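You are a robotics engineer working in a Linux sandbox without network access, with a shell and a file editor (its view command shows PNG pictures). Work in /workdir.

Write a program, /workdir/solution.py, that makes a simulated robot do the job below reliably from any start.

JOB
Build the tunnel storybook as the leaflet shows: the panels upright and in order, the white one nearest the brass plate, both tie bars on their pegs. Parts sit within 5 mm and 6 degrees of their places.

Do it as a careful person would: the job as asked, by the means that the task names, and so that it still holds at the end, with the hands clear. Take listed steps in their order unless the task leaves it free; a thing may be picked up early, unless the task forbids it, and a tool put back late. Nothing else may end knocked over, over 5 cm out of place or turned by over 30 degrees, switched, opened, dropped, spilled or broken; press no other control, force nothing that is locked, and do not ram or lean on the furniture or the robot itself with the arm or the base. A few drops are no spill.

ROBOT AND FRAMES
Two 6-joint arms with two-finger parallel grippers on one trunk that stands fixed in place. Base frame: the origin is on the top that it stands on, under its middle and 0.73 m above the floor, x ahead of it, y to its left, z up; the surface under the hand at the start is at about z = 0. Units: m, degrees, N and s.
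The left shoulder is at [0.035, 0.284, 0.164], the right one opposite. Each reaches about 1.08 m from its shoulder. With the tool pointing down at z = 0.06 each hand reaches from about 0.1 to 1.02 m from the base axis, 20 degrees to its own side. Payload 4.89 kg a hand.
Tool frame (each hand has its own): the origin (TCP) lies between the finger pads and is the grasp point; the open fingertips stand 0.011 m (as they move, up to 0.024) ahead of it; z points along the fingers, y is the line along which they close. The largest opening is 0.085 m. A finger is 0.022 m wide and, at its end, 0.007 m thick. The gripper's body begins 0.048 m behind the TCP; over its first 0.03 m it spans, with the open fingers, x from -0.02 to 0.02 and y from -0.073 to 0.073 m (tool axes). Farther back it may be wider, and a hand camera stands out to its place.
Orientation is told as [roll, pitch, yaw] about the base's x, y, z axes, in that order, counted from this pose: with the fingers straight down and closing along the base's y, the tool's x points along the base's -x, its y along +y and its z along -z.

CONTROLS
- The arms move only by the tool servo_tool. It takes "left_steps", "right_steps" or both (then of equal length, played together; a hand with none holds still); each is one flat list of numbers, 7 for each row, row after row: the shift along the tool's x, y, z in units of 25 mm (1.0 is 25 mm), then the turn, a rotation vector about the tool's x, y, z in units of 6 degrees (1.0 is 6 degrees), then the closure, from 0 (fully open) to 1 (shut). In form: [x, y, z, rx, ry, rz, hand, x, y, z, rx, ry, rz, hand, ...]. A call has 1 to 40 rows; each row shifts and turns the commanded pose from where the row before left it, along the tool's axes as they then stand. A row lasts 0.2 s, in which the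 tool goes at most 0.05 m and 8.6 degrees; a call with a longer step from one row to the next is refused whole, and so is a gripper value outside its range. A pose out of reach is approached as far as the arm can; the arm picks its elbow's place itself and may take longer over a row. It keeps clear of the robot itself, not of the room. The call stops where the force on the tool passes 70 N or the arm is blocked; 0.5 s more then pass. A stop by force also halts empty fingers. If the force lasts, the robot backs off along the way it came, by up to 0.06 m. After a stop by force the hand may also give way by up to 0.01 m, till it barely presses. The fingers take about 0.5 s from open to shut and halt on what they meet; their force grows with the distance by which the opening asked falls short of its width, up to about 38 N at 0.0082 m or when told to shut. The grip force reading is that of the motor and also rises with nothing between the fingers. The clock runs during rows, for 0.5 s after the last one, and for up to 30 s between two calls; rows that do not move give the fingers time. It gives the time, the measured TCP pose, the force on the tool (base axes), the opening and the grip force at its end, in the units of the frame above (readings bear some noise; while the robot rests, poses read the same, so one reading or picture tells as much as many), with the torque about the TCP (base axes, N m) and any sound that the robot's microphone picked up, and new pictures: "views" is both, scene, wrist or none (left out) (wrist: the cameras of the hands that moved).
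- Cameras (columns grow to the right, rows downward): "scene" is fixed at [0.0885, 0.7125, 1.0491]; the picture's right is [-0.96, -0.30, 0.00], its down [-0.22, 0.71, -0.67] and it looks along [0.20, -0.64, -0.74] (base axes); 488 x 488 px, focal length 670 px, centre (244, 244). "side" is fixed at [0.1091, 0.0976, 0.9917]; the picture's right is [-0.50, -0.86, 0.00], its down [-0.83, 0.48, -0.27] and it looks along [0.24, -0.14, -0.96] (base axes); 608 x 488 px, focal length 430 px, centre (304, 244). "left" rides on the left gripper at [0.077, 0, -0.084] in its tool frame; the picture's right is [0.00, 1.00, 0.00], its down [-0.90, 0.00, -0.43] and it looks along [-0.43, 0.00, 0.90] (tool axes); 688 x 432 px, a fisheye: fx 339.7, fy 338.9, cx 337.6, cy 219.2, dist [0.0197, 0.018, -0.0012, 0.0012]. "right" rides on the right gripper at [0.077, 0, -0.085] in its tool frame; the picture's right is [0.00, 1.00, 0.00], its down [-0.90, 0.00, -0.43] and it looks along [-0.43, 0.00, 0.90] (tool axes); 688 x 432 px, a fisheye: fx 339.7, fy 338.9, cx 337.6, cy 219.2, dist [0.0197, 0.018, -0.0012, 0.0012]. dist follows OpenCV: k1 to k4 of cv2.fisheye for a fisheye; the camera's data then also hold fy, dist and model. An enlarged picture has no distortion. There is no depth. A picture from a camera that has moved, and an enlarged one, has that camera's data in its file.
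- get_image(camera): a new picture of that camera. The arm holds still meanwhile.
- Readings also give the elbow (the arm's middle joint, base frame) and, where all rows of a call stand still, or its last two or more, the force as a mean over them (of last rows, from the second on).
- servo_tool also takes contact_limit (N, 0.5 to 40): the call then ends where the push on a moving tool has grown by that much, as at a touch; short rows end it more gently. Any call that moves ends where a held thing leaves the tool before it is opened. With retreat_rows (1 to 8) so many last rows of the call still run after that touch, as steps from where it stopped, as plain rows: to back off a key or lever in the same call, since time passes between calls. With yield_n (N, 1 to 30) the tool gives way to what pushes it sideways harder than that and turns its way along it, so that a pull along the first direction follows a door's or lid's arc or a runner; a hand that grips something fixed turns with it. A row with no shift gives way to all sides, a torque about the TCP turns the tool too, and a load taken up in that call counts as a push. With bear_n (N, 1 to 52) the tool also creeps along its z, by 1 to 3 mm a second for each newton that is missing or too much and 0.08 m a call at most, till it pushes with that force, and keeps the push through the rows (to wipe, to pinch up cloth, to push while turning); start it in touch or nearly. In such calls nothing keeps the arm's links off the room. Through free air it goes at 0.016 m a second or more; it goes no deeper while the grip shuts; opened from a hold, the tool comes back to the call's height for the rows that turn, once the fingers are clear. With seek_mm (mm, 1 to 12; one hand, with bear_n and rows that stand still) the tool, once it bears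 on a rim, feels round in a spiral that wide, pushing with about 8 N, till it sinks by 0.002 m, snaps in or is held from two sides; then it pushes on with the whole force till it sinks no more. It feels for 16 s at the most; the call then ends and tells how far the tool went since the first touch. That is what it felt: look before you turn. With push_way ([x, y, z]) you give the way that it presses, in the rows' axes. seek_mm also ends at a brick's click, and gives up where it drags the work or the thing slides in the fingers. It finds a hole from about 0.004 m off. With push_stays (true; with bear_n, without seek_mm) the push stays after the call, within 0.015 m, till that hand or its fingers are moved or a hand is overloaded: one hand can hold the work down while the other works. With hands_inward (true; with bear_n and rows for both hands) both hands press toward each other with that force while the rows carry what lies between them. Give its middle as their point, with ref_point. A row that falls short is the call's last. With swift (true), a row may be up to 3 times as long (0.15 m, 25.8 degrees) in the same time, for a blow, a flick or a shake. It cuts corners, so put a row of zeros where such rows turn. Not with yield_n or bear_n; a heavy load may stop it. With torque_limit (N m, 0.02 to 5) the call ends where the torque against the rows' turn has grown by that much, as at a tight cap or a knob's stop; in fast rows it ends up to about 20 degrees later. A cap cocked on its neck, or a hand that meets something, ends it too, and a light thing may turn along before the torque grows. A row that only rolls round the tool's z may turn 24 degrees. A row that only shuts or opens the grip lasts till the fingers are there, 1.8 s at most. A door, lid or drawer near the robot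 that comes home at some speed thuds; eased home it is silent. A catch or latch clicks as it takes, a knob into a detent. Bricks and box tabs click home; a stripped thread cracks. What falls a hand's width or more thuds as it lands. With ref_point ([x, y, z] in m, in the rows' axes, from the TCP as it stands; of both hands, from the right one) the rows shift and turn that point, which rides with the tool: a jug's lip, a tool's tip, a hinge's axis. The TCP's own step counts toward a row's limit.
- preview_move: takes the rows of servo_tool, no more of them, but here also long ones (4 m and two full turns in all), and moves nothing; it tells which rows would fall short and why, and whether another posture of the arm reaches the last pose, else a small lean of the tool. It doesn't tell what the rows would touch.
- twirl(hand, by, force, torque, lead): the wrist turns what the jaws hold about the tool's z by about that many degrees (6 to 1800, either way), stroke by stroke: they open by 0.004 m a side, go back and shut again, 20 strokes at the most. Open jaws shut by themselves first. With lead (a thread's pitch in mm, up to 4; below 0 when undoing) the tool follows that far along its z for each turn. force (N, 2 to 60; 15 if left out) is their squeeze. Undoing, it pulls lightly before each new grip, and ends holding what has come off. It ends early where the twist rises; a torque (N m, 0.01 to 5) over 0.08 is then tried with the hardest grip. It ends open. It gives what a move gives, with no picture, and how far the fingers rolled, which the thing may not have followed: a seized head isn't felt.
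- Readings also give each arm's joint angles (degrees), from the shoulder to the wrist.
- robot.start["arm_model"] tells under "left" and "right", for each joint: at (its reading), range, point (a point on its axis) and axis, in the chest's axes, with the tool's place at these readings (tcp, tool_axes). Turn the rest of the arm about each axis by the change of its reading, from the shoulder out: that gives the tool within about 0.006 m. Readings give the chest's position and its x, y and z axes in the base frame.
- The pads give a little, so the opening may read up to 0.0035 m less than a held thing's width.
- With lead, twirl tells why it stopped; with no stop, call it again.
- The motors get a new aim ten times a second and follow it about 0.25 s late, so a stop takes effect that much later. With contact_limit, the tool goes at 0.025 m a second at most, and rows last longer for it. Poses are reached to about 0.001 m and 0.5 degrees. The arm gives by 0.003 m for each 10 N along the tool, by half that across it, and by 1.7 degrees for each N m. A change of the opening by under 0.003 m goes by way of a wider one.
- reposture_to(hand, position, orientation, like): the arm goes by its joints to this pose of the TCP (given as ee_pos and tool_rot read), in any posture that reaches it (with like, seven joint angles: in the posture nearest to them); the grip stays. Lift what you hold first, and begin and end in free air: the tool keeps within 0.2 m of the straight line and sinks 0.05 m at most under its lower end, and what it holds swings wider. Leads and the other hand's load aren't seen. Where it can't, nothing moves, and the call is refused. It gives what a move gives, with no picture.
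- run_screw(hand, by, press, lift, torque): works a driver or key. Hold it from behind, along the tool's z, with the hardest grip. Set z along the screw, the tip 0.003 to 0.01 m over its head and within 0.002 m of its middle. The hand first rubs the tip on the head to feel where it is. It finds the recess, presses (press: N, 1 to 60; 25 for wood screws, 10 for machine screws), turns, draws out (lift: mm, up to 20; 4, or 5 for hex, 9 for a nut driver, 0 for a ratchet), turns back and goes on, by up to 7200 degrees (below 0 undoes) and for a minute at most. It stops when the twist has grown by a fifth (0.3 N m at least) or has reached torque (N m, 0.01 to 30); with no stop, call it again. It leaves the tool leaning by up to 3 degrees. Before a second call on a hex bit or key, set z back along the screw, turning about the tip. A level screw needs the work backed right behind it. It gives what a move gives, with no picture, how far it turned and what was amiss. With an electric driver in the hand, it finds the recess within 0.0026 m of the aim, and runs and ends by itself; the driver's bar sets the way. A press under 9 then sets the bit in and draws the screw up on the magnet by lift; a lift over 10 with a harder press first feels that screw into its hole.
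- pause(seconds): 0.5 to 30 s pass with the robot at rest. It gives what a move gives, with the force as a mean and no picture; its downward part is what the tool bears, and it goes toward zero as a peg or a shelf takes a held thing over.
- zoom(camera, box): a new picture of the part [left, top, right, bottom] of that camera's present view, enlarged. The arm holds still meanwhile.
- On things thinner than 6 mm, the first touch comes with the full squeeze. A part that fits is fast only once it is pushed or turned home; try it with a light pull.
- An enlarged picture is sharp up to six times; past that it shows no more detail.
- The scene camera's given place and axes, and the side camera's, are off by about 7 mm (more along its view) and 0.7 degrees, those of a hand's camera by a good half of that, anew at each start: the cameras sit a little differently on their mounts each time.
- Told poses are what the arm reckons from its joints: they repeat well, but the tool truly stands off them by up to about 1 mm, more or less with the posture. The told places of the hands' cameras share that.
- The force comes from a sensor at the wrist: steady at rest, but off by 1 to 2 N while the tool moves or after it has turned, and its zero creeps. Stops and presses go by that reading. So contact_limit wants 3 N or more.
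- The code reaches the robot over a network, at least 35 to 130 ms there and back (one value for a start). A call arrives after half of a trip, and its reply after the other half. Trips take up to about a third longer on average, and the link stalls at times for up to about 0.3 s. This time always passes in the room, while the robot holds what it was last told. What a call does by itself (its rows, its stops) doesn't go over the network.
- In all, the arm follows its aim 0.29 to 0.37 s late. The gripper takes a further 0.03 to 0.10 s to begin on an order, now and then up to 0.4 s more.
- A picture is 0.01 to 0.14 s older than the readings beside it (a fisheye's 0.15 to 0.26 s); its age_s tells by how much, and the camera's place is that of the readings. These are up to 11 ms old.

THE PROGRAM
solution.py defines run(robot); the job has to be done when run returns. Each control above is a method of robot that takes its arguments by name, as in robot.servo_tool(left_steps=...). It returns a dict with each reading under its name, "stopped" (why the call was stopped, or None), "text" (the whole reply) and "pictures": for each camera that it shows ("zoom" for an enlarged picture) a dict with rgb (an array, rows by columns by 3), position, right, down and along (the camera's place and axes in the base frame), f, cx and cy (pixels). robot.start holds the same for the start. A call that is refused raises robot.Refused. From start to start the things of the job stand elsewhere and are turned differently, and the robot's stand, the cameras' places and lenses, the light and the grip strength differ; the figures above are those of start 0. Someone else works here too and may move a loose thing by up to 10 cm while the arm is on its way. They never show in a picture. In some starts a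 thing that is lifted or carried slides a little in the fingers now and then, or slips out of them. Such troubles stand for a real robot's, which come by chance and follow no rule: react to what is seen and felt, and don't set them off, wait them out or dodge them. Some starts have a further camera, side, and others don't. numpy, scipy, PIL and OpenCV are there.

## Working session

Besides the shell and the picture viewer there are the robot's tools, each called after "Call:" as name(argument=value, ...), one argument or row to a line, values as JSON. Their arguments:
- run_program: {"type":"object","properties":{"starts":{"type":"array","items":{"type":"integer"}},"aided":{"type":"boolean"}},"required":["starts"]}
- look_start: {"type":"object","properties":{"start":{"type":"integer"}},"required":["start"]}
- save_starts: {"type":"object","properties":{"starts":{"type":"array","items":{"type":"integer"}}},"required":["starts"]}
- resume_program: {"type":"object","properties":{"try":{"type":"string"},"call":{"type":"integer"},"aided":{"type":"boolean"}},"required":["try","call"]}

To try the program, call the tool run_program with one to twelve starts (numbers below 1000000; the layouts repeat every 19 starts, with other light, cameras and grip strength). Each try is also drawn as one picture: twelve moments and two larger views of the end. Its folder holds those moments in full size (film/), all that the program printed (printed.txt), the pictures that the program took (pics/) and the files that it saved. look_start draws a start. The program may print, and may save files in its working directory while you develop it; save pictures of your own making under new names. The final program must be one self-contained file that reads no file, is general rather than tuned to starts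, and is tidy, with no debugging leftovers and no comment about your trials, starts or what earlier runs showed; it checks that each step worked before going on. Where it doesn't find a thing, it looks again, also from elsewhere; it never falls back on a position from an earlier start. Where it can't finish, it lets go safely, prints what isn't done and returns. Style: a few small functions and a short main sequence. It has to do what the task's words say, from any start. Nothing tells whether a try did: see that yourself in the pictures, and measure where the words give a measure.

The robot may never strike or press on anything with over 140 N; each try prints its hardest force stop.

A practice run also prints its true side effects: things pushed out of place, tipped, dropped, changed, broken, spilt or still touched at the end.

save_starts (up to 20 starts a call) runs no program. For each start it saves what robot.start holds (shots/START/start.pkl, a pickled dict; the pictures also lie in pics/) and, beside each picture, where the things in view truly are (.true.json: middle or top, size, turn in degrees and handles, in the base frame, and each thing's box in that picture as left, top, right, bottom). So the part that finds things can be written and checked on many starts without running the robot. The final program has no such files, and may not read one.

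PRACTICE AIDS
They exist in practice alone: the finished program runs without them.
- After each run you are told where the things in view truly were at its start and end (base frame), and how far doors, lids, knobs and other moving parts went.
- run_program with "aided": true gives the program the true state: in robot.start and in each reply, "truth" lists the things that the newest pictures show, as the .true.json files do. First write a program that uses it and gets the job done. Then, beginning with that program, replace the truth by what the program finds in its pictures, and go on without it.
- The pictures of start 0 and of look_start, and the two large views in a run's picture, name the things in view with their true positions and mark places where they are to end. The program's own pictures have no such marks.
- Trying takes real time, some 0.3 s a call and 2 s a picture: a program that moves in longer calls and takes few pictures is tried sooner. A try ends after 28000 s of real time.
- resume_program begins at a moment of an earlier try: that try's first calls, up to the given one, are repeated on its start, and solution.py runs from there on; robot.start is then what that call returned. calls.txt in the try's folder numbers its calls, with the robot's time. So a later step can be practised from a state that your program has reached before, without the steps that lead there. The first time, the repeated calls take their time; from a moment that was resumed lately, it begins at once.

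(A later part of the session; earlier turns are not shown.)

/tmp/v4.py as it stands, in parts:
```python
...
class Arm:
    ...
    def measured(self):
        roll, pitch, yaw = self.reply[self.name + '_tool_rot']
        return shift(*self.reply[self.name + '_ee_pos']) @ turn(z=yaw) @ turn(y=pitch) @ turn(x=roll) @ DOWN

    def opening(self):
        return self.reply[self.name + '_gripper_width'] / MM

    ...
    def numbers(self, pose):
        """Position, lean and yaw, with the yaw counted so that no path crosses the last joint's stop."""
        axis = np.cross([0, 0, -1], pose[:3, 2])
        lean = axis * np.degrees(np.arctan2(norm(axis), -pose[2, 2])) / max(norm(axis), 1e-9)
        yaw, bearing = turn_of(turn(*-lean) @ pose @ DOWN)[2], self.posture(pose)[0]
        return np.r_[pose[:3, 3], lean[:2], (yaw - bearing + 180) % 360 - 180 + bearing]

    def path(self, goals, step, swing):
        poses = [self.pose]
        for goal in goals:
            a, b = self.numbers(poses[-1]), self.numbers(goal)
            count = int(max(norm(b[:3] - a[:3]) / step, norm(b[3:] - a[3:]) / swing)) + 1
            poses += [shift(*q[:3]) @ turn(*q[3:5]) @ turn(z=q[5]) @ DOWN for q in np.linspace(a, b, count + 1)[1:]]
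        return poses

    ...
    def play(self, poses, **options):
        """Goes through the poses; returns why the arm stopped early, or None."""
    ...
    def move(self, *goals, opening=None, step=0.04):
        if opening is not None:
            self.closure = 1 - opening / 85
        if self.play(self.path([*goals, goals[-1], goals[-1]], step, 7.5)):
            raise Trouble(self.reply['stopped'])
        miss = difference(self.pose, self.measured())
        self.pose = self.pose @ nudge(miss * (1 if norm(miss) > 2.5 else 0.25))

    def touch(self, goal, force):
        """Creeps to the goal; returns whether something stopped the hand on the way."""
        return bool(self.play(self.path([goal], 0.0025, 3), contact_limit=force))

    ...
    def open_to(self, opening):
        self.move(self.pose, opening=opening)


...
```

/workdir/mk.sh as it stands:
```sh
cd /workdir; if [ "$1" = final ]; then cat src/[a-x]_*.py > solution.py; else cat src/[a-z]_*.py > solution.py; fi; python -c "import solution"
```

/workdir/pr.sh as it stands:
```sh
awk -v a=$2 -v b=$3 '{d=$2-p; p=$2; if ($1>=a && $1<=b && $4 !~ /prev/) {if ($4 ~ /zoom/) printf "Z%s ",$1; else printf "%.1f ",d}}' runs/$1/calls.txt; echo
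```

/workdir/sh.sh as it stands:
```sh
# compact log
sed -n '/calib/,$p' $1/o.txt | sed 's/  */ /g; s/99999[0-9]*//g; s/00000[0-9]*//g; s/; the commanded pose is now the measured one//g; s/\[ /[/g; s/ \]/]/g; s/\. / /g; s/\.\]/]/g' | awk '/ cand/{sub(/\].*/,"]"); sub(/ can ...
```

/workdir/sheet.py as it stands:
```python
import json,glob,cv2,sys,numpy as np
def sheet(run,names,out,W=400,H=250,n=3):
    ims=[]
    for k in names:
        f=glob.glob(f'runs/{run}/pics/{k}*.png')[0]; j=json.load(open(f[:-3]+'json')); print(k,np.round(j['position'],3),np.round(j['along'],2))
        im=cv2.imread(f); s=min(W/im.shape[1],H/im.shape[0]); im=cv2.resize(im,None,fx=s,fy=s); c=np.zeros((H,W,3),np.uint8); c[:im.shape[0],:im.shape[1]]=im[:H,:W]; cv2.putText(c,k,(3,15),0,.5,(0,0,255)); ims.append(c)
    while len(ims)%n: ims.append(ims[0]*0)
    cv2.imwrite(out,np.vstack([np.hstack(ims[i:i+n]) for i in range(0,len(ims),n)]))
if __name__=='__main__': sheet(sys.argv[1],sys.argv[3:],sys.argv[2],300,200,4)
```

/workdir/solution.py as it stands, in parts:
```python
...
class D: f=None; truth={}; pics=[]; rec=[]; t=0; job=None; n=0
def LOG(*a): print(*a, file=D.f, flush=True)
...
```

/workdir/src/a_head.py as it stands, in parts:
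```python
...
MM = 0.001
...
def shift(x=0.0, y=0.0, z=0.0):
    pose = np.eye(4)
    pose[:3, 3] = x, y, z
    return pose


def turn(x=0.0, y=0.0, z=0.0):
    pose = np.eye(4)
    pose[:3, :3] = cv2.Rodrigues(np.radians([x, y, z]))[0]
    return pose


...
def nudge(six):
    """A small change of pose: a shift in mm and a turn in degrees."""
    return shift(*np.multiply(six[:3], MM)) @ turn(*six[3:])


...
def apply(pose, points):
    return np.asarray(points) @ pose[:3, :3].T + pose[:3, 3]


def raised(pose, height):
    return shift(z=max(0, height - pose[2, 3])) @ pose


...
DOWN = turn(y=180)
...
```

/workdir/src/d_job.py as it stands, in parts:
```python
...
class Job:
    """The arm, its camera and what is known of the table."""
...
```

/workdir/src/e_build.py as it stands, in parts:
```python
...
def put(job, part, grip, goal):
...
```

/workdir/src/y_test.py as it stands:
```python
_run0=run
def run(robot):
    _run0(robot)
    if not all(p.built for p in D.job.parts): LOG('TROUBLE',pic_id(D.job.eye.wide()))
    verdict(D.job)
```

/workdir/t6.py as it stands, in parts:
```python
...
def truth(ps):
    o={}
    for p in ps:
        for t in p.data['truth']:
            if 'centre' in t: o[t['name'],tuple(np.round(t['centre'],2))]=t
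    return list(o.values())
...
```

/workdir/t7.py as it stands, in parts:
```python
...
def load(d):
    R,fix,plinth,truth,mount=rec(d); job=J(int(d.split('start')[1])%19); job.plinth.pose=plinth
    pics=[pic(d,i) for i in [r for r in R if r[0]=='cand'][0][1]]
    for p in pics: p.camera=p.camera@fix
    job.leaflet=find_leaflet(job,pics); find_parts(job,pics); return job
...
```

Call:
run_program(
  starts=[100,81,83,97],
  aided=true,
)

```text
start 100: the program ran to its end; ended at 476 s after 225 calls; force stops 0; side effects: none; picture: runs/056_start100/film.png
truly, at the start (base frame, m): black pleated side middle [0.424, 0.15, 0.069], turned -178.0 degrees; black pleated side middle [0.441, -0.252, 0.069], turned -166.0 degrees; white painted panel middle [0.349, -0.275, 0.051], turned -76.0 degrees; green painted panel middle [0.24, 0.143, 0.051], turned -88.0 degrees; yellow painted panel middle [0.261, -0.296, 0.051], turned -76.0 degrees; teal painted panel middle [0.375, 0.148, 0.051], turned -88.0 degrees; pink painted panel middle [0.393, -0.264, 0.051], turned -76.0 degrees; blue painted panel middle [0.285, 0.145, 0.051], turned -88.0 degrees; red painted panel middle [0.305, -0.285, 0.051], turned -76.0 degrees; orange painted panel middle [0.33, 0.147, 0.051], turned -88.0 degrees; dark tie bar middle [0.134, -0.261, 0.005], turned 61.0 degrees; dark tie bar middle [0.143, -0.025, 0.005], turned 98.0 degrees; storybook leaflet middle [0.608, -0.098, 0.133], turned -88.0 degrees; slotted rack middle [0.338, 0.147, 0.01], turned -88.0 degrees; brown front cover middle [0.49, 0.442, 0.014], turned -90.0 degrees; orange page flap middle [0.405, 0.42, 0.012], turned to -0.0 degrees (shut 180.0, open 0.0)
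truly, at the end (base frame, m): black pleated side middle [0.34, -0.005, 0.076], turned -90.0 degrees; black pleated side middle [0.34, -0.121, 0.076], turned 90.0 degrees; white painted panel middle [0.346, -0.275, 0.051], turned -76.0 degrees; green painted panel middle [0.234, 0.143, 0.051], turned -88.0 degrees; yellow painted panel middle [0.259, -0.297, 0.051], turned -76.0 degrees; teal painted panel middle [0.32, 0.146, 0.021], turned -88.0 degrees; pink painted panel middle [0.348, -0.063, 0.078], turned -90.0 degrees; blue painted panel middle [0.366, -0.064, 0.078], turned -90.0 degrees; red painted panel middle [0.382, -0.063, 0.078], turned -90.0 degrees; orange painted panel middle [0.399, -0.063, 0.078], turned -90.0 degrees; dark tie bar middle [0.134, -0.261, 0.005], turned 61.0 degrees; dark tie bar middle [0.143, -0.025, 0.005], turned 98.0 degrees; slotted rack middle [0.332, 0.147, 0.01], turned -88.0 degrees; dark wooden plinth middle [0.34, -0.063, 0.019], turned -90.0 degrees; purple page flap middle [0.265, 0.42, 0.012], turned to -0.0 degrees (shut 180.0, open 0.0); purple fold-up page middle [0.21, 0.442, 0.012], turned -90.0 degrees
truly, parts that move: orange page flap turns from 180 (shut) to 0 (open) degrees: -0 at the start, -0 to -0 on the way, -0 at the end; purple page flap turns from 180 (shut) to 0 (open) degrees: -0 at the start, -0 to -0 on the way, -0 at the end
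teal panel: stopped in row 9 (left hand): the held thing left the tool; the commanded pose is now the measured one
Stopped: the teal panel was not found
Not in place: teal panel, yellow panel, green panel, white panel, back tie bar, front tie bar

start 81: the program ran to its end; ended at 529 s after 247 calls; force stops 0; side effects: none; picture: runs/056_start81/film.png
truly, at the start (base frame, m): black pleated side middle [0.424, 0.15, 0.069], turned -178.0 degrees; black pleated side middle [0.441, -0.252, 0.069], turned -166.0 degrees; white painted panel middle [0.349, -0.275, 0.051], turned -76.0 degrees; green painted panel middle [0.24, 0.143, 0.051], turned -88.0 degrees; yellow painted panel middle [0.261, -0.296, 0.051], turned -76.0 degrees; teal painted panel middle [0.375, 0.148, 0.051], turned -88.0 degrees; pink painted panel middle [0.393, -0.264, 0.051], turned -76.0 degrees; blue painted panel middle [0.285, 0.145, 0.051], turned -88.0 degrees; red painted panel middle [0.305, -0.285, 0.051], turned -76.0 degrees; orange painted panel middle [0.33, 0.147, 0.051], turned -88.0 degrees; dark tie bar middle [0.134, -0.261, 0.005], turned 61.0 degrees; dark tie bar middle [0.143, -0.025, 0.005], turned 98.0 degrees; storybook leaflet middle [0.608, -0.098, 0.133], turned -88.0 degrees; dark wooden plinth middle [0.34, -0.062, 0.019], turned -90.0 degrees; slotted rack middle [0.357, -0.273, 0.01], turned -76.0 degrees; brown front cover middle [0.49, 0.442, 0.014], turned -90.0 degrees
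truly, at the end (base frame, m): black pleated side middle [0.341, -0.121, 0.076], turned 90.0 degrees; black pleated side middle [0.341, -0.004, 0.076], turned -90.0 degrees; white painted panel middle [0.281, -0.062, 0.078], turned -90.0 degrees; green painted panel middle [0.299, -0.062, 0.078], turned -90.0 degrees; yellow painted panel middle [0.316, -0.063, 0.078], turned -90.0 degrees; teal painted panel middle [0.333, -0.062, 0.078], turned -90.0 degrees; pink painted panel middle [0.35, -0.062, 0.078], turned -90.0 degrees; blue painted panel middle [0.367, -0.063, 0.078], turned -90.0 degrees; red painted panel middle [0.383, -0.062, 0.078], turned -90.0 degrees; orange painted panel middle [0.401, -0.062, 0.078], turned -90.0 degrees; dark tie bar middle [0.275, -0.063, 0.131], turned 90.0 degrees; dark tie bar middle [0.405, -0.062, 0.131], turned 90.0 degrees; dark wooden plinth middle [0.341, -0.063, 0.019], turned -90.0 degrees; slotted rack middle [0.357, -0.273, 0.01], turned -76.0 degrees; slotted rack middle [0.341, 0.147, 0.01], turned -89.0 degrees; storybook leaflet middle [0.608, -0.098, 0.133], turned -88.0 degrees
truly, parts that move: orange page flap turns from 180 (shut) to 0 (open) degrees: -0 at the start, -0 to -0 on the way, -0 at the end; purple page flap turns from 180 (shut) to 0 (open) degrees: -0 at the start, -0 to -0 on the way, -0 at the end
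The storybook is built.

start 83: the program ran to its end; ended at 593 s after 283 calls; force stops 0; side effects: none; picture: runs/056_start83/film.png
truly, at the start (base frame, m): black pleated side middle [0.449, 0.186, 0.069], turned -169.0 degrees; black pleated side middle [0.376, -0.261, 0.069], turned -154.0 degrees; white painted panel middle [0.291, -0.303, 0.051], turned -64.0 degrees; green painted panel middle [0.267, 0.152, 0.051], turned -79.0 degrees; yellow painted panel middle [0.21, -0.343, 0.051], turned -64.0 degrees; teal painted panel middle [0.4, 0.177, 0.051], turned -79.0 degrees; pink painted panel middle [0.331, -0.283, 0.051], turned -64.0 degrees; blue painted panel middle [0.311, 0.16, 0.051], turned -79.0 degrees; red painted panel middle [0.25, -0.323, 0.051], turned -64.0 degrees; orange painted panel middle [0.356, 0.168, 0.051], turned -79.0 degrees; dark tie bar middle [0.193, -0.043, 0.005], turned -90.0 degrees; dark tie bar middle [0.483, -0.103, 0.005], turned -102.0 degrees; storybook leaflet middle [0.617, -0.106, 0.133], turned -90.0 degrees; brown front cover middle [0.49, 0.442, 0.014], turned -90.0 degrees; dark wooden plinth middle [0.34, -0.062, 0.019], turned -90.0 degrees; orange page flap middle [0.405, 0.42, 0.012], turned to -0.0 degrees (shut 180.0, open 0.0)
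truly, at the end (base frame, m): black pleated side middle [0.341, -0.004, 0.076], turned -90.0 degrees; black pleated side middle [0.341, -0.121, 0.076], turned 90.0 degrees; white painted panel middle [0.281, -0.062, 0.078], turned -90.0 degrees; green painted panel middle [0.299, -0.063, 0.078], turned -90.0 degrees; yellow painted panel middle [0.316, -0.063, 0.078], turned -90.0 degrees; teal painted panel middle [0.333, -0.063, 0.078], turned -90.0 degrees; pink painted panel middle [0.35, -0.062, 0.078], turned -90.0 degrees; blue painted panel middle [0.367, -0.063, 0.078], turned -90.0 degrees; red painted panel middle [0.384, -0.063, 0.078], turned -90.0 degrees; orange painted panel middle [0.4, -0.063, 0.078], turned -90.0 degrees; dark tie bar middle [0.406, -0.062, 0.131], turned -90.0 degrees; dark tie bar middle [0.275, -0.062, 0.131], turned -90.0 degrees; dark wooden plinth middle [0.341, -0.063, 0.019], turned -90.0 degrees; slotted rack middle [0.299, -0.299, 0.01], turned -64.0 degrees; storybook leaflet middle [0.617, -0.106, 0.133], turned -90.0 degrees; slotted rack middle [0.364, 0.17, 0.01], turned -80.0 degrees
truly, parts that move: orange page flap turns from 180 (shut) to 0 (open) degrees: -0 at the start, -0 to -0 on the way, -0 at the end; purple page flap turns from 180 (shut) to 0 (open) degrees: -0 at the start, -0 to -0 on the way, -0 at the end
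The storybook is built.

start 97: the program ran to its end; ended at 558 s after 266 calls; force stops 0; side effects: none; picture: runs/056_start97/film.png
truly, at the start (base frame, m): black pleated side middle [0.33, 0.04, 0.069], turned 177.0 degrees; black pleated side middle [0.403, -0.389, 0.069], turned -163.0 degrees; white painted panel middle [0.312, -0.416, 0.051], turned -73.0 degrees; green painted panel middle [0.146, 0.05, 0.051], turned -93.0 degrees; yellow painted panel middle [0.226, -0.442, 0.051], turned -73.0 degrees; teal painted panel middle [0.281, 0.042, 0.051], turned -93.0 degrees; pink painted panel middle [0.355, -0.404, 0.051], turned -73.0 degrees; blue painted panel middle [0.191, 0.047, 0.051], turned -93.0 degrees; red painted panel middle [0.269, -0.429, 0.051], turned -73.0 degrees; orange painted panel middle [0.236, 0.045, 0.051], turned -93.0 degrees; dark tie bar middle [0.096, -0.151, 0.005], turned -2.0 degrees; dark tie bar middle [0.419, -0.152, 0.005], turned -72.0 degrees; slotted rack middle [0.32, -0.414, 0.01], turned -73.0 degrees; storybook leaflet middle [0.572, -0.192, 0.133], turned -92.0 degrees; dark wooden plinth middle [0.29, -0.162, 0.019], turned -90.0 degrees; brown front cover middle [0.44, 0.343, 0.014], turned -90.0 degrees
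truly, at the end (base frame, m): black pleated side middle [0.291, -0.221, 0.076], turned 90.0 degrees; black pleated side middle [0.291, -0.104, 0.076], turned -90.0 degrees; white painted panel middle [0.232, -0.162, 0.078], turned -90.0 degrees; green painted panel middle [0.249, -0.163, 0.078], turned -90.0 degrees; yellow painted panel middle [0.266, -0.162, 0.078], turned -90.0 degrees; teal painted panel middle [0.283, -0.163, 0.078], turned -90.0 degrees; pink painted panel middle [0.3, -0.162, 0.078], turned -90.0 degrees; blue painted panel middle [0.317, -0.162, 0.078], turned -90.0 degrees; red painted panel middle [0.334, -0.163, 0.078], turned -90.0 degrees; orange painted panel middle [0.35, -0.162, 0.078], turned -90.0 degrees; dark tie bar middle [0.226, -0.162, 0.131], turned -90.0 degrees; dark tie bar middle [0.356, -0.163, 0.131], turned -90.0 degrees; dark wooden plinth middle [0.291, -0.163, 0.019], turned -90.0 degrees; slotted rack middle [0.247, 0.044, 0.01], turned -93.0 degrees; slotted rack middle [0.322, -0.414, 0.01], turned -73.0 degrees; storybook leaflet middle [0.572, -0.192, 0.133], turned -92.0 degrees
truly, parts that move: orange page flap turns from 180 (shut) to 0 (open) degrees: -0 at the start, -0 to -0 on the way, -0 at the end; purple page flap turns from 180 (shut) to 0 (open) degrees: -0 at the start, -0 to -0 on the way, -0 at the end
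The storybook is built.
```

```bash
cd /workdir && sh mk.sh final; cp solution.py old/final_v6.py; for f in $(grep -l "STOP.*left the tool" runs/0*/o.txt); do n=${f:5:3}; [ $n -ge 020 -a $n -le 023 ] && continue; [ $n -ge 029 -a $n -le 036 ] && continue; sh sh.sh ${f%/o.txt} | grep "left the tool" | grep -v "tie bar |" | sed 's/ r[-0-9.]* f[0-9.]*//g; s/stopped in //g; s/ (left hand): the held thing left the tool//g; s/painted panel//g' | cut -c1-300 | sed "s#^#${f:5:12} #"; done; for s in 100 81 83 97; do sh sh.sh runs/056_start$s | grep "^# [0-9]* [a-z]* side" | sed 's/ r[-0-9.]* f[0-9.]*//g; s/seen [0-9]* \[[^]]*\] |//g' | cut -c1-200; done
```

```text
016_start17/ # 152 teal panel | seen 155 [-0.6 -0.3 -0 0.3 0] | grip [0 0 -1] | STOP 160 row 8 | SLID 160 [-0.3 2.9 -103.2 -0.2 -1] w 0.0 z 0.202 | ! 160 pick row 8 | seen 164 [-0.7 -0.2 0 0.2 1] | grip [0 0 -1] | held 170 [0 0 0] err [-0 -0.8 0.8 -0.2 0] | touch 1 9.8 | seen 177 [0.3 -0.7 0.9 -0.3 0] |
016_start7/o # 154 pink panel | seen 157 [-0.1 -0 0 0.2 0] | grip [-0 -0 1] | STOP 162 row 9 | SLID 162 [-1.5 3.4 -140.5 -0.3 -2] w 0.0 z 0.239 | ! 162 pick row 9 | seen 166 [0.1 -0.2 0.1 0.3 2] | grip [-0 -0 1] | held 172 [0 0 0] err [-0.3 -0.3 -0.1 0 0] | touch 1 9.3 | seen 179 [0.3 1.3 0.5 0.2 0] |
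017_start18/ # 152 teal panel | seen 155 [0.5 -1.5 -0 -0.4 0] | grip [-0 -0 1] | STOP 160 row 9 | SLID 160 [-0.4 51.1 -163.7 0.2 -90] w 0.0 z 0.234 | ! 160 pick row 9 | seen 167 None | teal panel [-24 -23 30 -2 90]; yellow panel [5.3 -1.2 0 0 0]; green panel [-6.1 -1.7 0 1 0]; white panel [1.1 -0.8 0 0 0]; back 
024_start22/ # 70 right side | seen 73 [-0.3 1.3 -0.1 0.1 3] | grip [0 0 -1] | SLID 77 [0.4 0.2 -1.7 -0.2 -3] w 14.0 z 0.117 | STOP 78 row 9 | SLID 78 [5.8 -27.6 -162.8 -0.2 -83] w 0.0 z 0.241 | ! 78 pick row 9 | seen 85 None | right side [-40.2 2.7 37 31 83]; orange panel [-6.3 2.4 0 1 0]; red panel [3.6 0.6 0 
024_start28/ # 136 pink panel | seen 139 [-0.4 -0.5 0 0.1 0] | grip [0 0 -1] | STOP 144 row 7 | SLID 144 [-0.2 2 -98.9 -0.1 -0] w 0.0 z 0.198 | ! 144 pick row 7 | seen 148 [-0.6 -0.5 0 0.2 0] | grip [0 0 -1] | held 154 [0 0 0] err [-1.2 -0 -1.1 0.1 0] | touch 1 8.6 | seen 161 [0.9 0.1 0.7 0.2 0] |
024_start30/ # 120 blue panel | seen 123 [0.2 0 -0 -0.4 0] | grip [0 0 -1] | STOP 128 row 8 | SLID 128 [-0.1 1.9 -107.6 0.5 -0] w 0.0 z 0.207 | ! 128 pick row 8 | seen 132 [0.4 0.1 -0 -0.3 0] | grip [0 0 -1] | held 138 [0 0 0] err [0.7 0.9 -0.7 0.2 0] | touch 1 9.5 | seen 145 [0.4 0.4 -0.1 0.1 0] |
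028_start44/ # 120 blue panel | seen 123 [0.5 -1.4 -0 -0.2 0] | grip [-0 -0 1] | STOP 128 row 8 | SLID 128 [0.5 1.4 -116.7 0.2 -0] w 0.0 z 0.216 | ! 128 pick row 8 | seen 132 [-0.4 -1.7 -0.1 -0.2 0] | grip [-0 -0 1] | held 138 [0 0 0] err [-0 -0.6 -0 0.2 0] | touch 1 10.0 | seen 145 [0.5 -0.6 -0.1 0.1 0] |
028_start48/ # 70 orange panel | seen 73 [-0.4 -1.6 -0 0.1 0] | grip [0 0 -1] | STOP 78 row 7 | SLID 78 [0.6 0.1 -100 -0.3 -0] w 0.0 z 0.199 | ! 78 pick row 7 | seen 82 [-0.3 -1.5 -0 -0 0] | grip [0 0 -1] | held 88 [0 0 0] err [-0.1 -0.5 -0.5 -0.1 0] | touch 1 9.8 | seen 95 [0.5 -1.3 0.1 -0.1 0] |
028_start53/ # 104 red panel | seen 107 [0.9 -1.1 -0 0.3 0] | grip [-0 -0 1] | STOP 112 row 8 | SLID 112 [-1.5 -0.1 -107.8 0.9 -0] w 0.0 z 0.207 | ! 112 pick row 8 | seen 116 [1.1 0.4 -0 -0.6 0] | grip [-0 -0 1] | held 122 [0 0 0] err [0.2 -0 -0.4 -0.3 0] | touch 1 9.3 | seen 129 [1 -0.3 0.4 0.1 0] |
028_start55/ # 209 white panel | seen 212 [-0.9 -0.8 -0 -0.2 0] | grip [0 0 -1] | STOP 217 row 9 | SLID 217 [-1.1 0.3 -124.6 0.1 -0] w 0.0 z 0.224 | ! 217 pick row 9 | seen 221 [-1 -1.1 -0 -0.3 0] | grip [0 0 -1] | held 227 [0 0 0] err [-1 -0.5 0.1 -0.3 0] | touch 1 9.2 | seen 234 [0.7 -0.8 0.7 -0.3 0] |
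038_start59/ # 101 orange panel | seen 104 [1.1 -0 0 -0.2 0] | grip [-0 -0 1] | STOP 109 row 8 | SLID 109 [-1 1.5 -120.5 0.2 -2] w 0.0 z 0.220 | ! 109 pick row 8 | seen 113 [1.3 0.7 0.1 -0.2 2] | grip [-0 -0 1] | held 119 [0 0 0] err [1.3 -0 -0.2 0.1 0] | touch 1 9.7 | seen 126 [0.5 0.1 0.2 0.1 0] |
038_start60/ # 104 red panel | seen 107 [0.3 -1.1 -0 -0.3 0] | grip [-0 -0 1] | STOP 112 row 10 | SLID 112 [-0.2 23.3 -151.1 0.3 -31] w 0.0 z 0.258 | ! 112 pick row 10 | seen 119 None | red panel [-3.1 20 -8 0 31]; blue panel [1 0.1 0 1 0]; pink panel [3.1 -0.3 0 0 0]; teal panel [-1.1 0.9 0 1 0]; yellow panel [
046_start69/ # 228 green panel | seen 231 [-0 -1.5 -0 -0.3 0] | grip [-0 -0 1] | INJECT lean 4 | SLID 237 [2.8 0.5 -0.6 -0.1 -4] w 2.0 z 0.259 | held 237 [0 0 0] err [-2.8 -0.5 0.6 0.1 4] | touch 1 42.4 | ! 240 put it does not go in | SLID 242 [2.8 0.9 -3.9 0.3 -5] w 2.0 z 0.123 | touch 1 122.9 | SEEK : [-0.001,
056_start100 # 140 teal panel | seen 143 [0.6 0.3 0 -0.1 0] | grip [-0 -0 1] | RACK 147 [-4 0] | STOP 148 row 9 | SLID 148 [-1 48.9 -168.7 -0.1 -90] w 0.0 z 0.238 | ! 148 pick row 9 | seen 155 None | teal panel [-51 -17.4 30 1 90]; yellow panel [-2.6 1.7 0 1 0]; green panel [1.1 1.9 0 1 0]; white panel [3.4 1.2 
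# 34 left side |  grip [-0 -0 1] | held 45 [0.6 0.5 0] err [0.8 -0.7 0.4 0.1 0] | touch 1 9.8 | 
# 52 right side |  grip [0 0 -1] | held 63 [-1.3 -0.2 0] err [-0.6 0.2 0.2 0.1 0] | touch 1 28.4 | SEEK : [0.0002, -0.0018, -0.0006] |c | touch 1 9.1 | 
# 34 left side |  grip [-0 -0 1] | held 45 [0.1 -1.4 0] err [-0.3 0.2 -0.4 -0.2 0] | touch 1 29.1 | SEEK : [-0.0001, 0.0006, -0.0199] |c | touch 1 9.1 | 
# 54 right side |  grip [0 0 -1] | held 65 [2 -2.1 0] err [0.8 0 -1.3 -0.1 1] | touch 1 8.8 | 
# 72 left side |  grip [-0 -0 1] | held 83 [-1.2 0 0] err [-0.6 -1 1.2 -0.2 0] | touch 1 9.8 | 
# 90 right side |  grip [-0 -0 1] | held 101 [-0.3 0.5 0] err [0.2 0.8 0.4 0.1 0] | touch 1 10.0 | 
# 53 left side |  grip [-0 -16 1] | held 64 [-0.8 -0 0] err [-0.1 -0.2 0.8 0.1 0] | touch 1 10.0 | 
# 71 right side |  grip [0 0 -1] | held 82 [0 0.6 0] err [0.3 0.1 0.7 0.2 0] | touch 1 30.1 | SEEK : [0.0003, -0.0019, -0.0198] |c | touch 1 10.2 | 
```

```bash
cd /workdir
ls runs/056_start100/pics | grep png | tail -26 | tr '\n' ' '; echo; ls runs/055_start101/pics | grep png | tail -26 | tr '\n' ' '; echo; ls runs/037_start62/pics | grep png | tail -26 | tr '\n' ' '; sh pr.sh 055_start101 158 176;  sh pr.sh 037_start62 160 200
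```

```text
171_zoom.png 181_zoom.png 184_zoom.png 189_left.png 192_left.png 195_left.png 198_left.png 201_left.png 205_zoom.png 208_zoom.png 211_zoom.png 215_zoom.png 218_zoom.png 221_zoom.png 225_left.png 228_left.png 231_left.png 235_left.png 238_left.png 242_zoom.png 245_zoom.png 248_zoom.png 251_zoom.png 254_zoom.png 258_zoom.png 260_left.png 
191_zoom.png 194_zoom.png 204_zoom.png 207_zoom.png 212_left.png 215_left.png 218_left.png 221_left.png 224_left.png 228_zoom.png 231_zoom.png 234_zoom.png 237_zoom.png 241_zoom.png 244_zoom.png 248_left.png 251_left.png 254_left.png 258_left.png 261_left.png 264_zoom.png 268_zoom.png 271_zoom.png 274_zoom.png 277_zoom.png 280_zoom.png 
178_zoom.png 181_zoom.png 191_zoom.png 194_zoom.png 198_left.png 201_left.png 204_left.png 208_left.png 211_left.png 215_zoom.png 218_zoom.png 221_zoom.png 224_zoom.png 228_zoom.png 231_zoom.png 235_left.png 238_left.png 242_left.png 245_left.png 248_left.png 252_zoom.png 255_zoom.png 258_zoom.png 261_zoom.png 264_zoom.png 268_zoom.png 1.9 1.8 Z161 2.3 Z164 2.0 6.1 1.7 2.7 1.4 1.5 Z173 5.9 Z176 
1.5 Z162 1.6 Z165 2.1 3.9 0.2 2.1 0.2 1.9 0.1 1.9 0.1 2.3 0.1 3.3 Z184 6.2 Z187 5.5 Z190 1.5 Z193 1.7 Z196 5.9 Z199 2.1 
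```

```bash
cd /workdir && python - <<'E' >/dev/null
from sheet import *
sheet('056_start100',['181','205','208'],'a.png',400,330,3); sheet('055_start101',['207','228','231'],'b.png',400,330,3); sheet('037_start62',['191','215','218'],'c.png',400,330,3)
cv2.imwrite('flat3.png',np.vstack([cv2.imread(k+'.png') for k in 'abc']))
E
ls y_*.txt; sh pr.sh 037_start62 150 162
```

```text
y_edge.txt
y_inject.txt
y_keep.txt
y_main.txt
y_resume.txt
y_resume2.txt
y_resume3.txt
y_resume4.txt
y_resume5.txt
y_resume6.txt
y_seek.txt
Z150 2.6 Z153 1.9 3.3 1.6 3.1 1.3 1.5 Z162 
```

View /workdir/flat3.png

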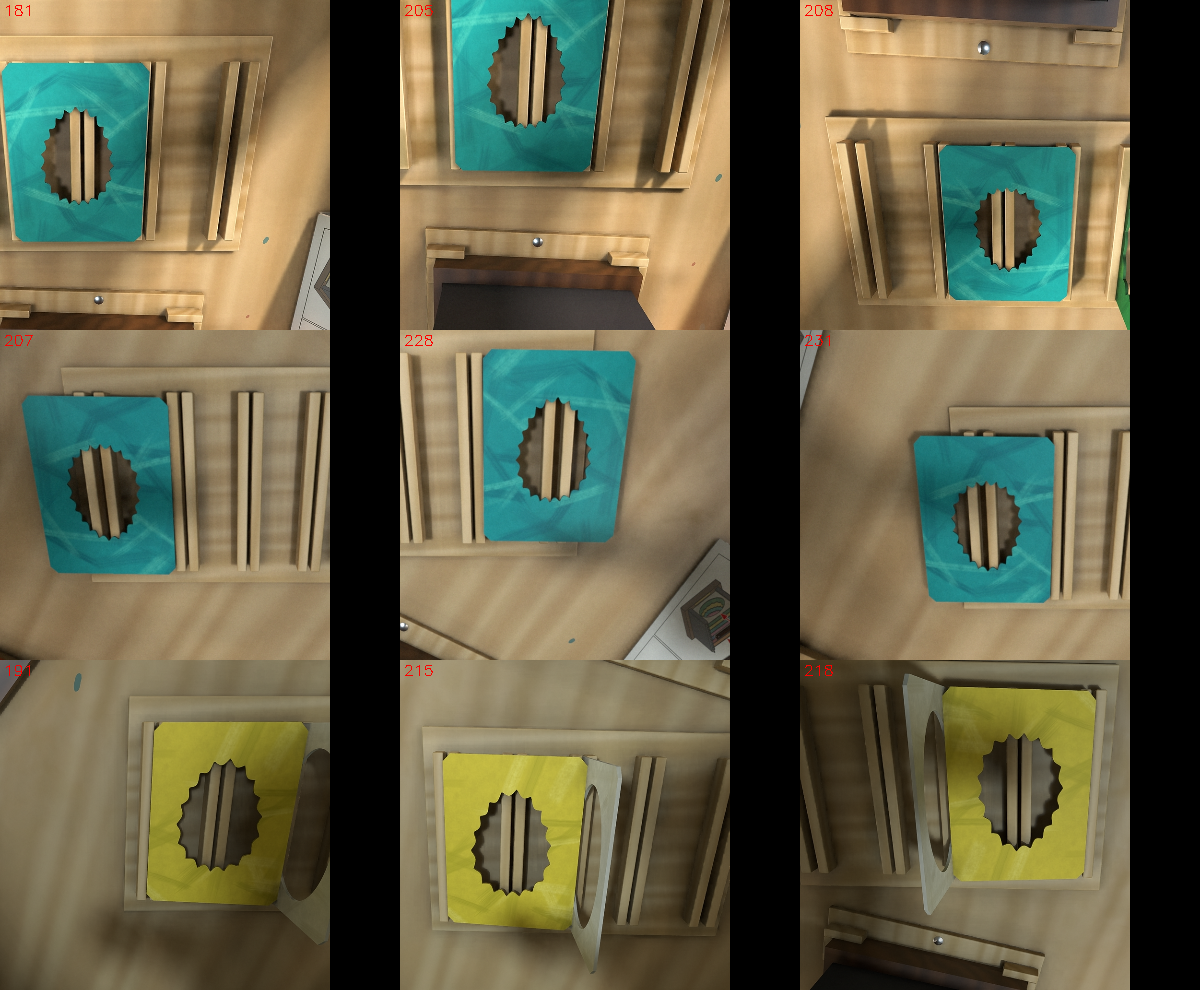

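```bash
cd /workdir
cat > y_flat.txt <<'E'
def run(robot):
    import glob
    robot.start['arm_model']=pickle.load(open(glob.glob('/workdir/shots/*/start.pkl')[0],'rb'))['arm_model']
    robot.start['pictures']=robot.get_image(camera='left')['pictures']
    job=Job(robot); arm=job.arm; name='teal painted panel'
    arm.open_to(85); robot.get_image(camera='left')
    t=D.truth[name][0]; rk=min(D.truth['slotted rack'],key=lambda r:norm(np.subtract(r['centre'],t['centre'])))
    F=shift(*arm.pose[:2,3])@turn(z=rk['yaw'])
    if apply(inv(F),t['centre'])[1]<0: F=F@turn(z=180)
    def tr(tag):
        robot.get_image(camera='left'); t=D.truth[name][0]; r=min(D.truth['slotted rack'],key=lambda r:norm(np.subtract(r['centre'],t['centre'])))
        LOG(tag,'tips',apply(inv(F)@arm.measured(),[0,0,.024])/MM,arm.reply['left_contact_force'],arm.opening(),'panel',apply(inv(F),t['centre'])/MM,t['yaw'],t['tilt'],'rack',apply(inv(F),r['centre'])[:2]/MM)
    x,u,_=apply(inv(F),t['centre'])/MM-[0,46,0]
    yaw=min((0,180),key=lambda y:abs(arm.numbers(F@turn(z=y)@DOWN)[5]-arm.numbers(arm.pose)[5]))
    T=lambda s,z:F@nudge([x,s,z+24,0,0,yaw])@DOWN
    tr('calib')
    arm.move(T(u+12,120),T(u+12,35),opening=0,step=.02); arm.touch(T(u+12,15),3); tr('touch')
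    arm.play(arm.path([shift(*F[:3,1]*(12-u)*MM)@arm.pose]*9,.002,3),bear_n=4); arm.pose=arm.measured(); tr('fwd')
    arm.play(arm.path([shift(*F[:3,1]*-8*MM)@arm.pose]*4,.0007,3),bear_n=4); arm.pose=arm.measured(); tr('back')
    arm.move(raised(arm.pose,.1),step=.01); tr('up')
    arm.move(T(73,70),opening=50); arm.touch(T(73,27),5); tr('behind')
    for al in ((26,30,35,40),(50,60),(70,75)):
        arm.move(*[T(9.5+92*np.cos(a)-25,6+92*np.sin(a)-21) for a in np.radians(al)],step=.005); tr('arc')
    arm.open_to(0); tr('shut'); arm.move(raised(arm.pose,.13),step=.02); tr('lift')
E
cp y_flat.txt src/y_test.py; sh mk.sh
```

```text
(no output)
```

Call:
resume_program(
  try="056_start100",
  call=148,
  aided=true,
)

```text
start 100: the program ran to its end; ended at 366 s after 26 calls; force stops 0; side effects: none; picture: runs/057_start100/film.png
truly, at the start (base frame, m): black pleated side middle [0.424, 0.15, 0.069], turned -178.0 degrees; black pleated side middle [0.441, -0.252, 0.069], turned -166.0 degrees; white painted panel middle [0.349, -0.275, 0.051], turned -76.0 degrees; green painted panel middle [0.24, 0.143, 0.051], turned -88.0 degrees; yellow painted panel middle [0.261, -0.296, 0.051], turned -76.0 degrees; teal painted panel middle [0.375, 0.148, 0.051], turned -88.0 degrees; pink painted panel middle [0.393, -0.264, 0.051], turned -76.0 degrees; blue painted panel middle [0.285, 0.145, 0.051], turned -88.0 degrees; red painted panel middle [0.305, -0.285, 0.051], turned -76.0 degrees; orange painted panel middle [0.33, 0.147, 0.051], turned -88.0 degrees; dark tie bar middle [0.134, -0.261, 0.005], turned 61.0 degrees; dark tie bar middle [0.143, -0.025, 0.005], turned 98.0 degrees; storybook leaflet middle [0.608,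 -0.098, 0.133], turned -88.0 degrees; slotted rack middle [0.338, 0.147, 0.01], turned -88.0 degrees; brown front cover middle [0.49, 0.442, 0.014], turned -90.0 degrees; orange page flap middle [0.405, 0.42, 0.012], turned to -0.0 degrees (shut 180.0, open 0.0)
truly, at the end (base frame, m): black pleated side middle [0.34, -0.005, 0.076], turned -90.0 degrees; black pleated side middle [0.34, -0.121, 0.076], turned 90.0 degrees; white painted panel middle [0.346, -0.275, 0.051], turned -76.0 degrees; green painted panel middle [0.234, 0.143, 0.051], turned -88.0 degrees; yellow painted panel middle [0.259, -0.297, 0.051], turned -76.0 degrees; teal painted panel middle [0.319, 0.146, 0.021], turned -88.0 degrees; pink painted panel middle [0.348, -0.063, 0.078], turned -90.0 degrees; blue painted panel middle [0.366, -0.064, 0.078], turned -90.0 degrees; red painted panel middle [0.382, -0.063, 0.078], turned -90.0 degrees; orange painted panel middle [0.399, -0.063, 0.078], turned -90.0 degrees; dark tie bar middle [0.134, -0.261, 0.005], turned 61.0 degrees; dark tie bar middle [0.143, -0.025, 0.005], turned 98.0 degrees; slotted rack middle [0.332, 0.147, 0.01], turned -88.0 degrees; dark wooden plinth middle [0.34, -0.063, 0.019], turned -90.0 degrees; orange page flap middle [0.405, 0.42, 0.012], turned to -0.0 degrees (shut 180.0, open 0.0); purple page flap middle [0.265, 0.42, 0.012], turned to -0.0 degrees (shut 180.0, open 0.0)
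truly, parts that move: orange page flap turns from 180 (shut) to 0 (open) degrees: -0 at the start, -0 to -0 on the way, -0 at the end; purple page flap turns from 180 (shut) to 0 (open) degrees: -0 at the start, -0 to -0 on the way, -0 at the end
```

```bash
cd /workdir && sed 's/  */ /g' runs/057_start100/o.txt
```

```text
calib tips [ 0. -0. 213.1] [-0.6, 0.1, 0.0] 85.1 panel [-1.2 49.1 21. ] -88.0 90 rack [-0.6 37. ]
 touch 1 6.8
touch tips [-1.5 15. 21.8] [0.7, -0.3, 0.7] 0.0 panel [-1.2 49.1 21. ] -88.0 90 rack [-0.6 37. ]
fwd tips [-1.3 23.2 21.7] [-0.4, 1.1, 5.9] 0.0 panel [-1. 54.1 21. ] -88.0 90 rack [-0.6 37. ]
back tips [-1.1 15.9 21.8] [-1.7, -0.2, 3.6] 0.0 panel [-1.2 50.1 21. ] -88.0 90 rack [-0.6 37. ]
up tips [-1.4 15.6 74.4] [0.2, 0.0, -0.7] 0.0 panel [-1.2 50.1 21. ] -88.0 90 rack [-0.6 37. ]
behind tips [-1.5 72.1 25.9] [0.1, -0.1, -0.1] 49.599999999999994 panel [-1.2 50.1 21. ] -88.0 90 rack [-0.6 37. ]
arc tips [-1.1 54.2 43. ] [-0.7, 0.0, -0.2] 49.599999999999994 panel [-1.2 50.1 21. ] -88.0 90 rack [-0.6 37. ]
arc tips [-1.4 30.5 63.8] [-0.5, -0.1, 0.0] 49.599999999999994 panel [-1.2 50.1 21. ] -88.0 90 rack [-0.6 37. ]
arc tips [-1.3 7.4 73.1] [-0.2, -0.1, -0.8] 49.599999999999994 panel [-1.2 50.1 21. ] -88.0 90 rack [-0.6 37. ]
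shut tips [-1.3 7.5 73. ] [-0.8, -0.3, -0.6] 0.0 panel [-1.2 50.1 21. ] -88.0 90 rack [-0.6 37. ]
lift tips [ -1.5 7.8 105.9] [-0.1, -0.3, -0.5] 0.0 panel [-1.2 50.1 21. ] -88.0 90 rack [-0.6 37. ]
END calls 26 t 366.1 real 58 cpu 0
```

```bash
cd /workdir && ls && wc -l src/* && cat mk.sh && cat y_flat.txt
```

```text
X.npy
a.png
b.png
base.py
c.png
c1.py
c2.py
c3.py
c4.py
e1.py
ed.py
ev.sh
flat3.png
held_data.py
lst.py
lst2.py
mk.sh
mos.py
motion.py
off.py
old
pics
pr.sh
runs
sc.py
sc2.py
sh.sh
sheet.py
shots
show.py
solution.py
src
start0
t1.py
t10.py
t11.py
t2.py
t3.py
t4.py
t5.py
t6.py
t7.py
t8.py
t9.py
t_bar.py
t_mv.py
t_side.py
v100.png
v87.png
v93.png
v93b.png
vis.py
y_edge.txt
y_flat.txt
y_inject.txt
y_keep.txt
y_main.txt
y_resume.txt
y_resume2.txt
y_resume3.txt
y_resume4.txt
y_resume5.txt
y_resume6.txt
y_seek.txt
  149 src/a_head.py
  208 src/b_vision.py
  122 src/c_arm.py
  143 src/d_job.py
  228 src/e_build.py
   28 src/f_main.py
   24 src/y_test.py
   97 src/z_debug.py
  999 total
cd /workdir; if [ "$1" = final ]; then cat src/[a-x]_*.py > solution.py; else cat src/[a-z]_*.py > solution.py; fi; python -c "import solution"
def run(robot):
    import glob
    robot.start['arm_model']=pickle.load(open(glob.glob('/workdir/shots/*/start.pkl')[0],'rb'))['arm_model']
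    robot.start['pictures']=robot.get_image(camera='left')['pictures']
    job=Job(robot); arm=job.arm; name='teal painted panel'
    arm.open_to(85); robot.get_image(camera='left')
    t=D.truth[name][0]; rk=min(D.truth['slotted rack'],key=lambda r:norm(np.subtract(r['centre'],t['centre'])))
    F=shift(*arm.pose[:2,3])@turn(z=rk['yaw'])
    if apply(inv(F),t['centre'])[1]<0: F=F@turn(z=180)
    def tr(tag):
        robot.get_image(camera='left'); t=D.truth[name][0]; r=min(D.truth['slotted rack'],key=lambda r:norm(np.subtract(r['centre'],t['centre'])))
        LOG(tag,'tips',apply(inv(F)@arm.measured(),[0,0,.024])/MM,arm.reply['left_contact_force'],arm.opening(),'panel',apply(inv(F),t['centre'])/MM,t['yaw'],t['tilt'],'rack',apply(inv(F),r['centre'])[:2]/MM)
    x,u,_=apply(inv(F),t['centre'])/MM-[0,46,0]
    yaw=min((0,180),key=lambda y:abs(arm.numbers(F@turn(z=y)@DOWN)[5]-arm.numbers(arm.pose)[5]))
    T=lambda s,z:F@nudge([x,s,z+24,0,0,yaw])@DOWN
    tr('calib')
    arm.move(T(u+12,120),T(u+12,35),opening=0,step=.02); arm.touch(T(u+12,15),3); tr('touch')
    arm.play(arm.path([shift(*F[:3,1]*(12-u)*MM)@arm.pose]*9,.002,3),bear_n=4); arm.pose=arm.measured(); tr('fwd')
    arm.play(arm.path([shift(*F[:3,1]*-8*MM)@arm.pose]*4,.0007,3),bear_n=4); arm.pose=arm.measured(); tr('back')
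    arm.move(raised(arm.pose,.1),step=.01); tr('up')
    arm.move(T(73,70),opening=50); arm.touch(T(73,27),5); tr('behind')
    for al in ((26,30,35,40),(50,60),(70,75)):
        arm.move(*[T(9.5+92*np.cos(a)-25,6+92*np.sin(a)-21) for a in np.radians(al)],step=.005); tr('arc')
    arm.open_to(0); tr('shut'); arm.move(raised(arm.pose,.13),step=.02); tr('lift')
```

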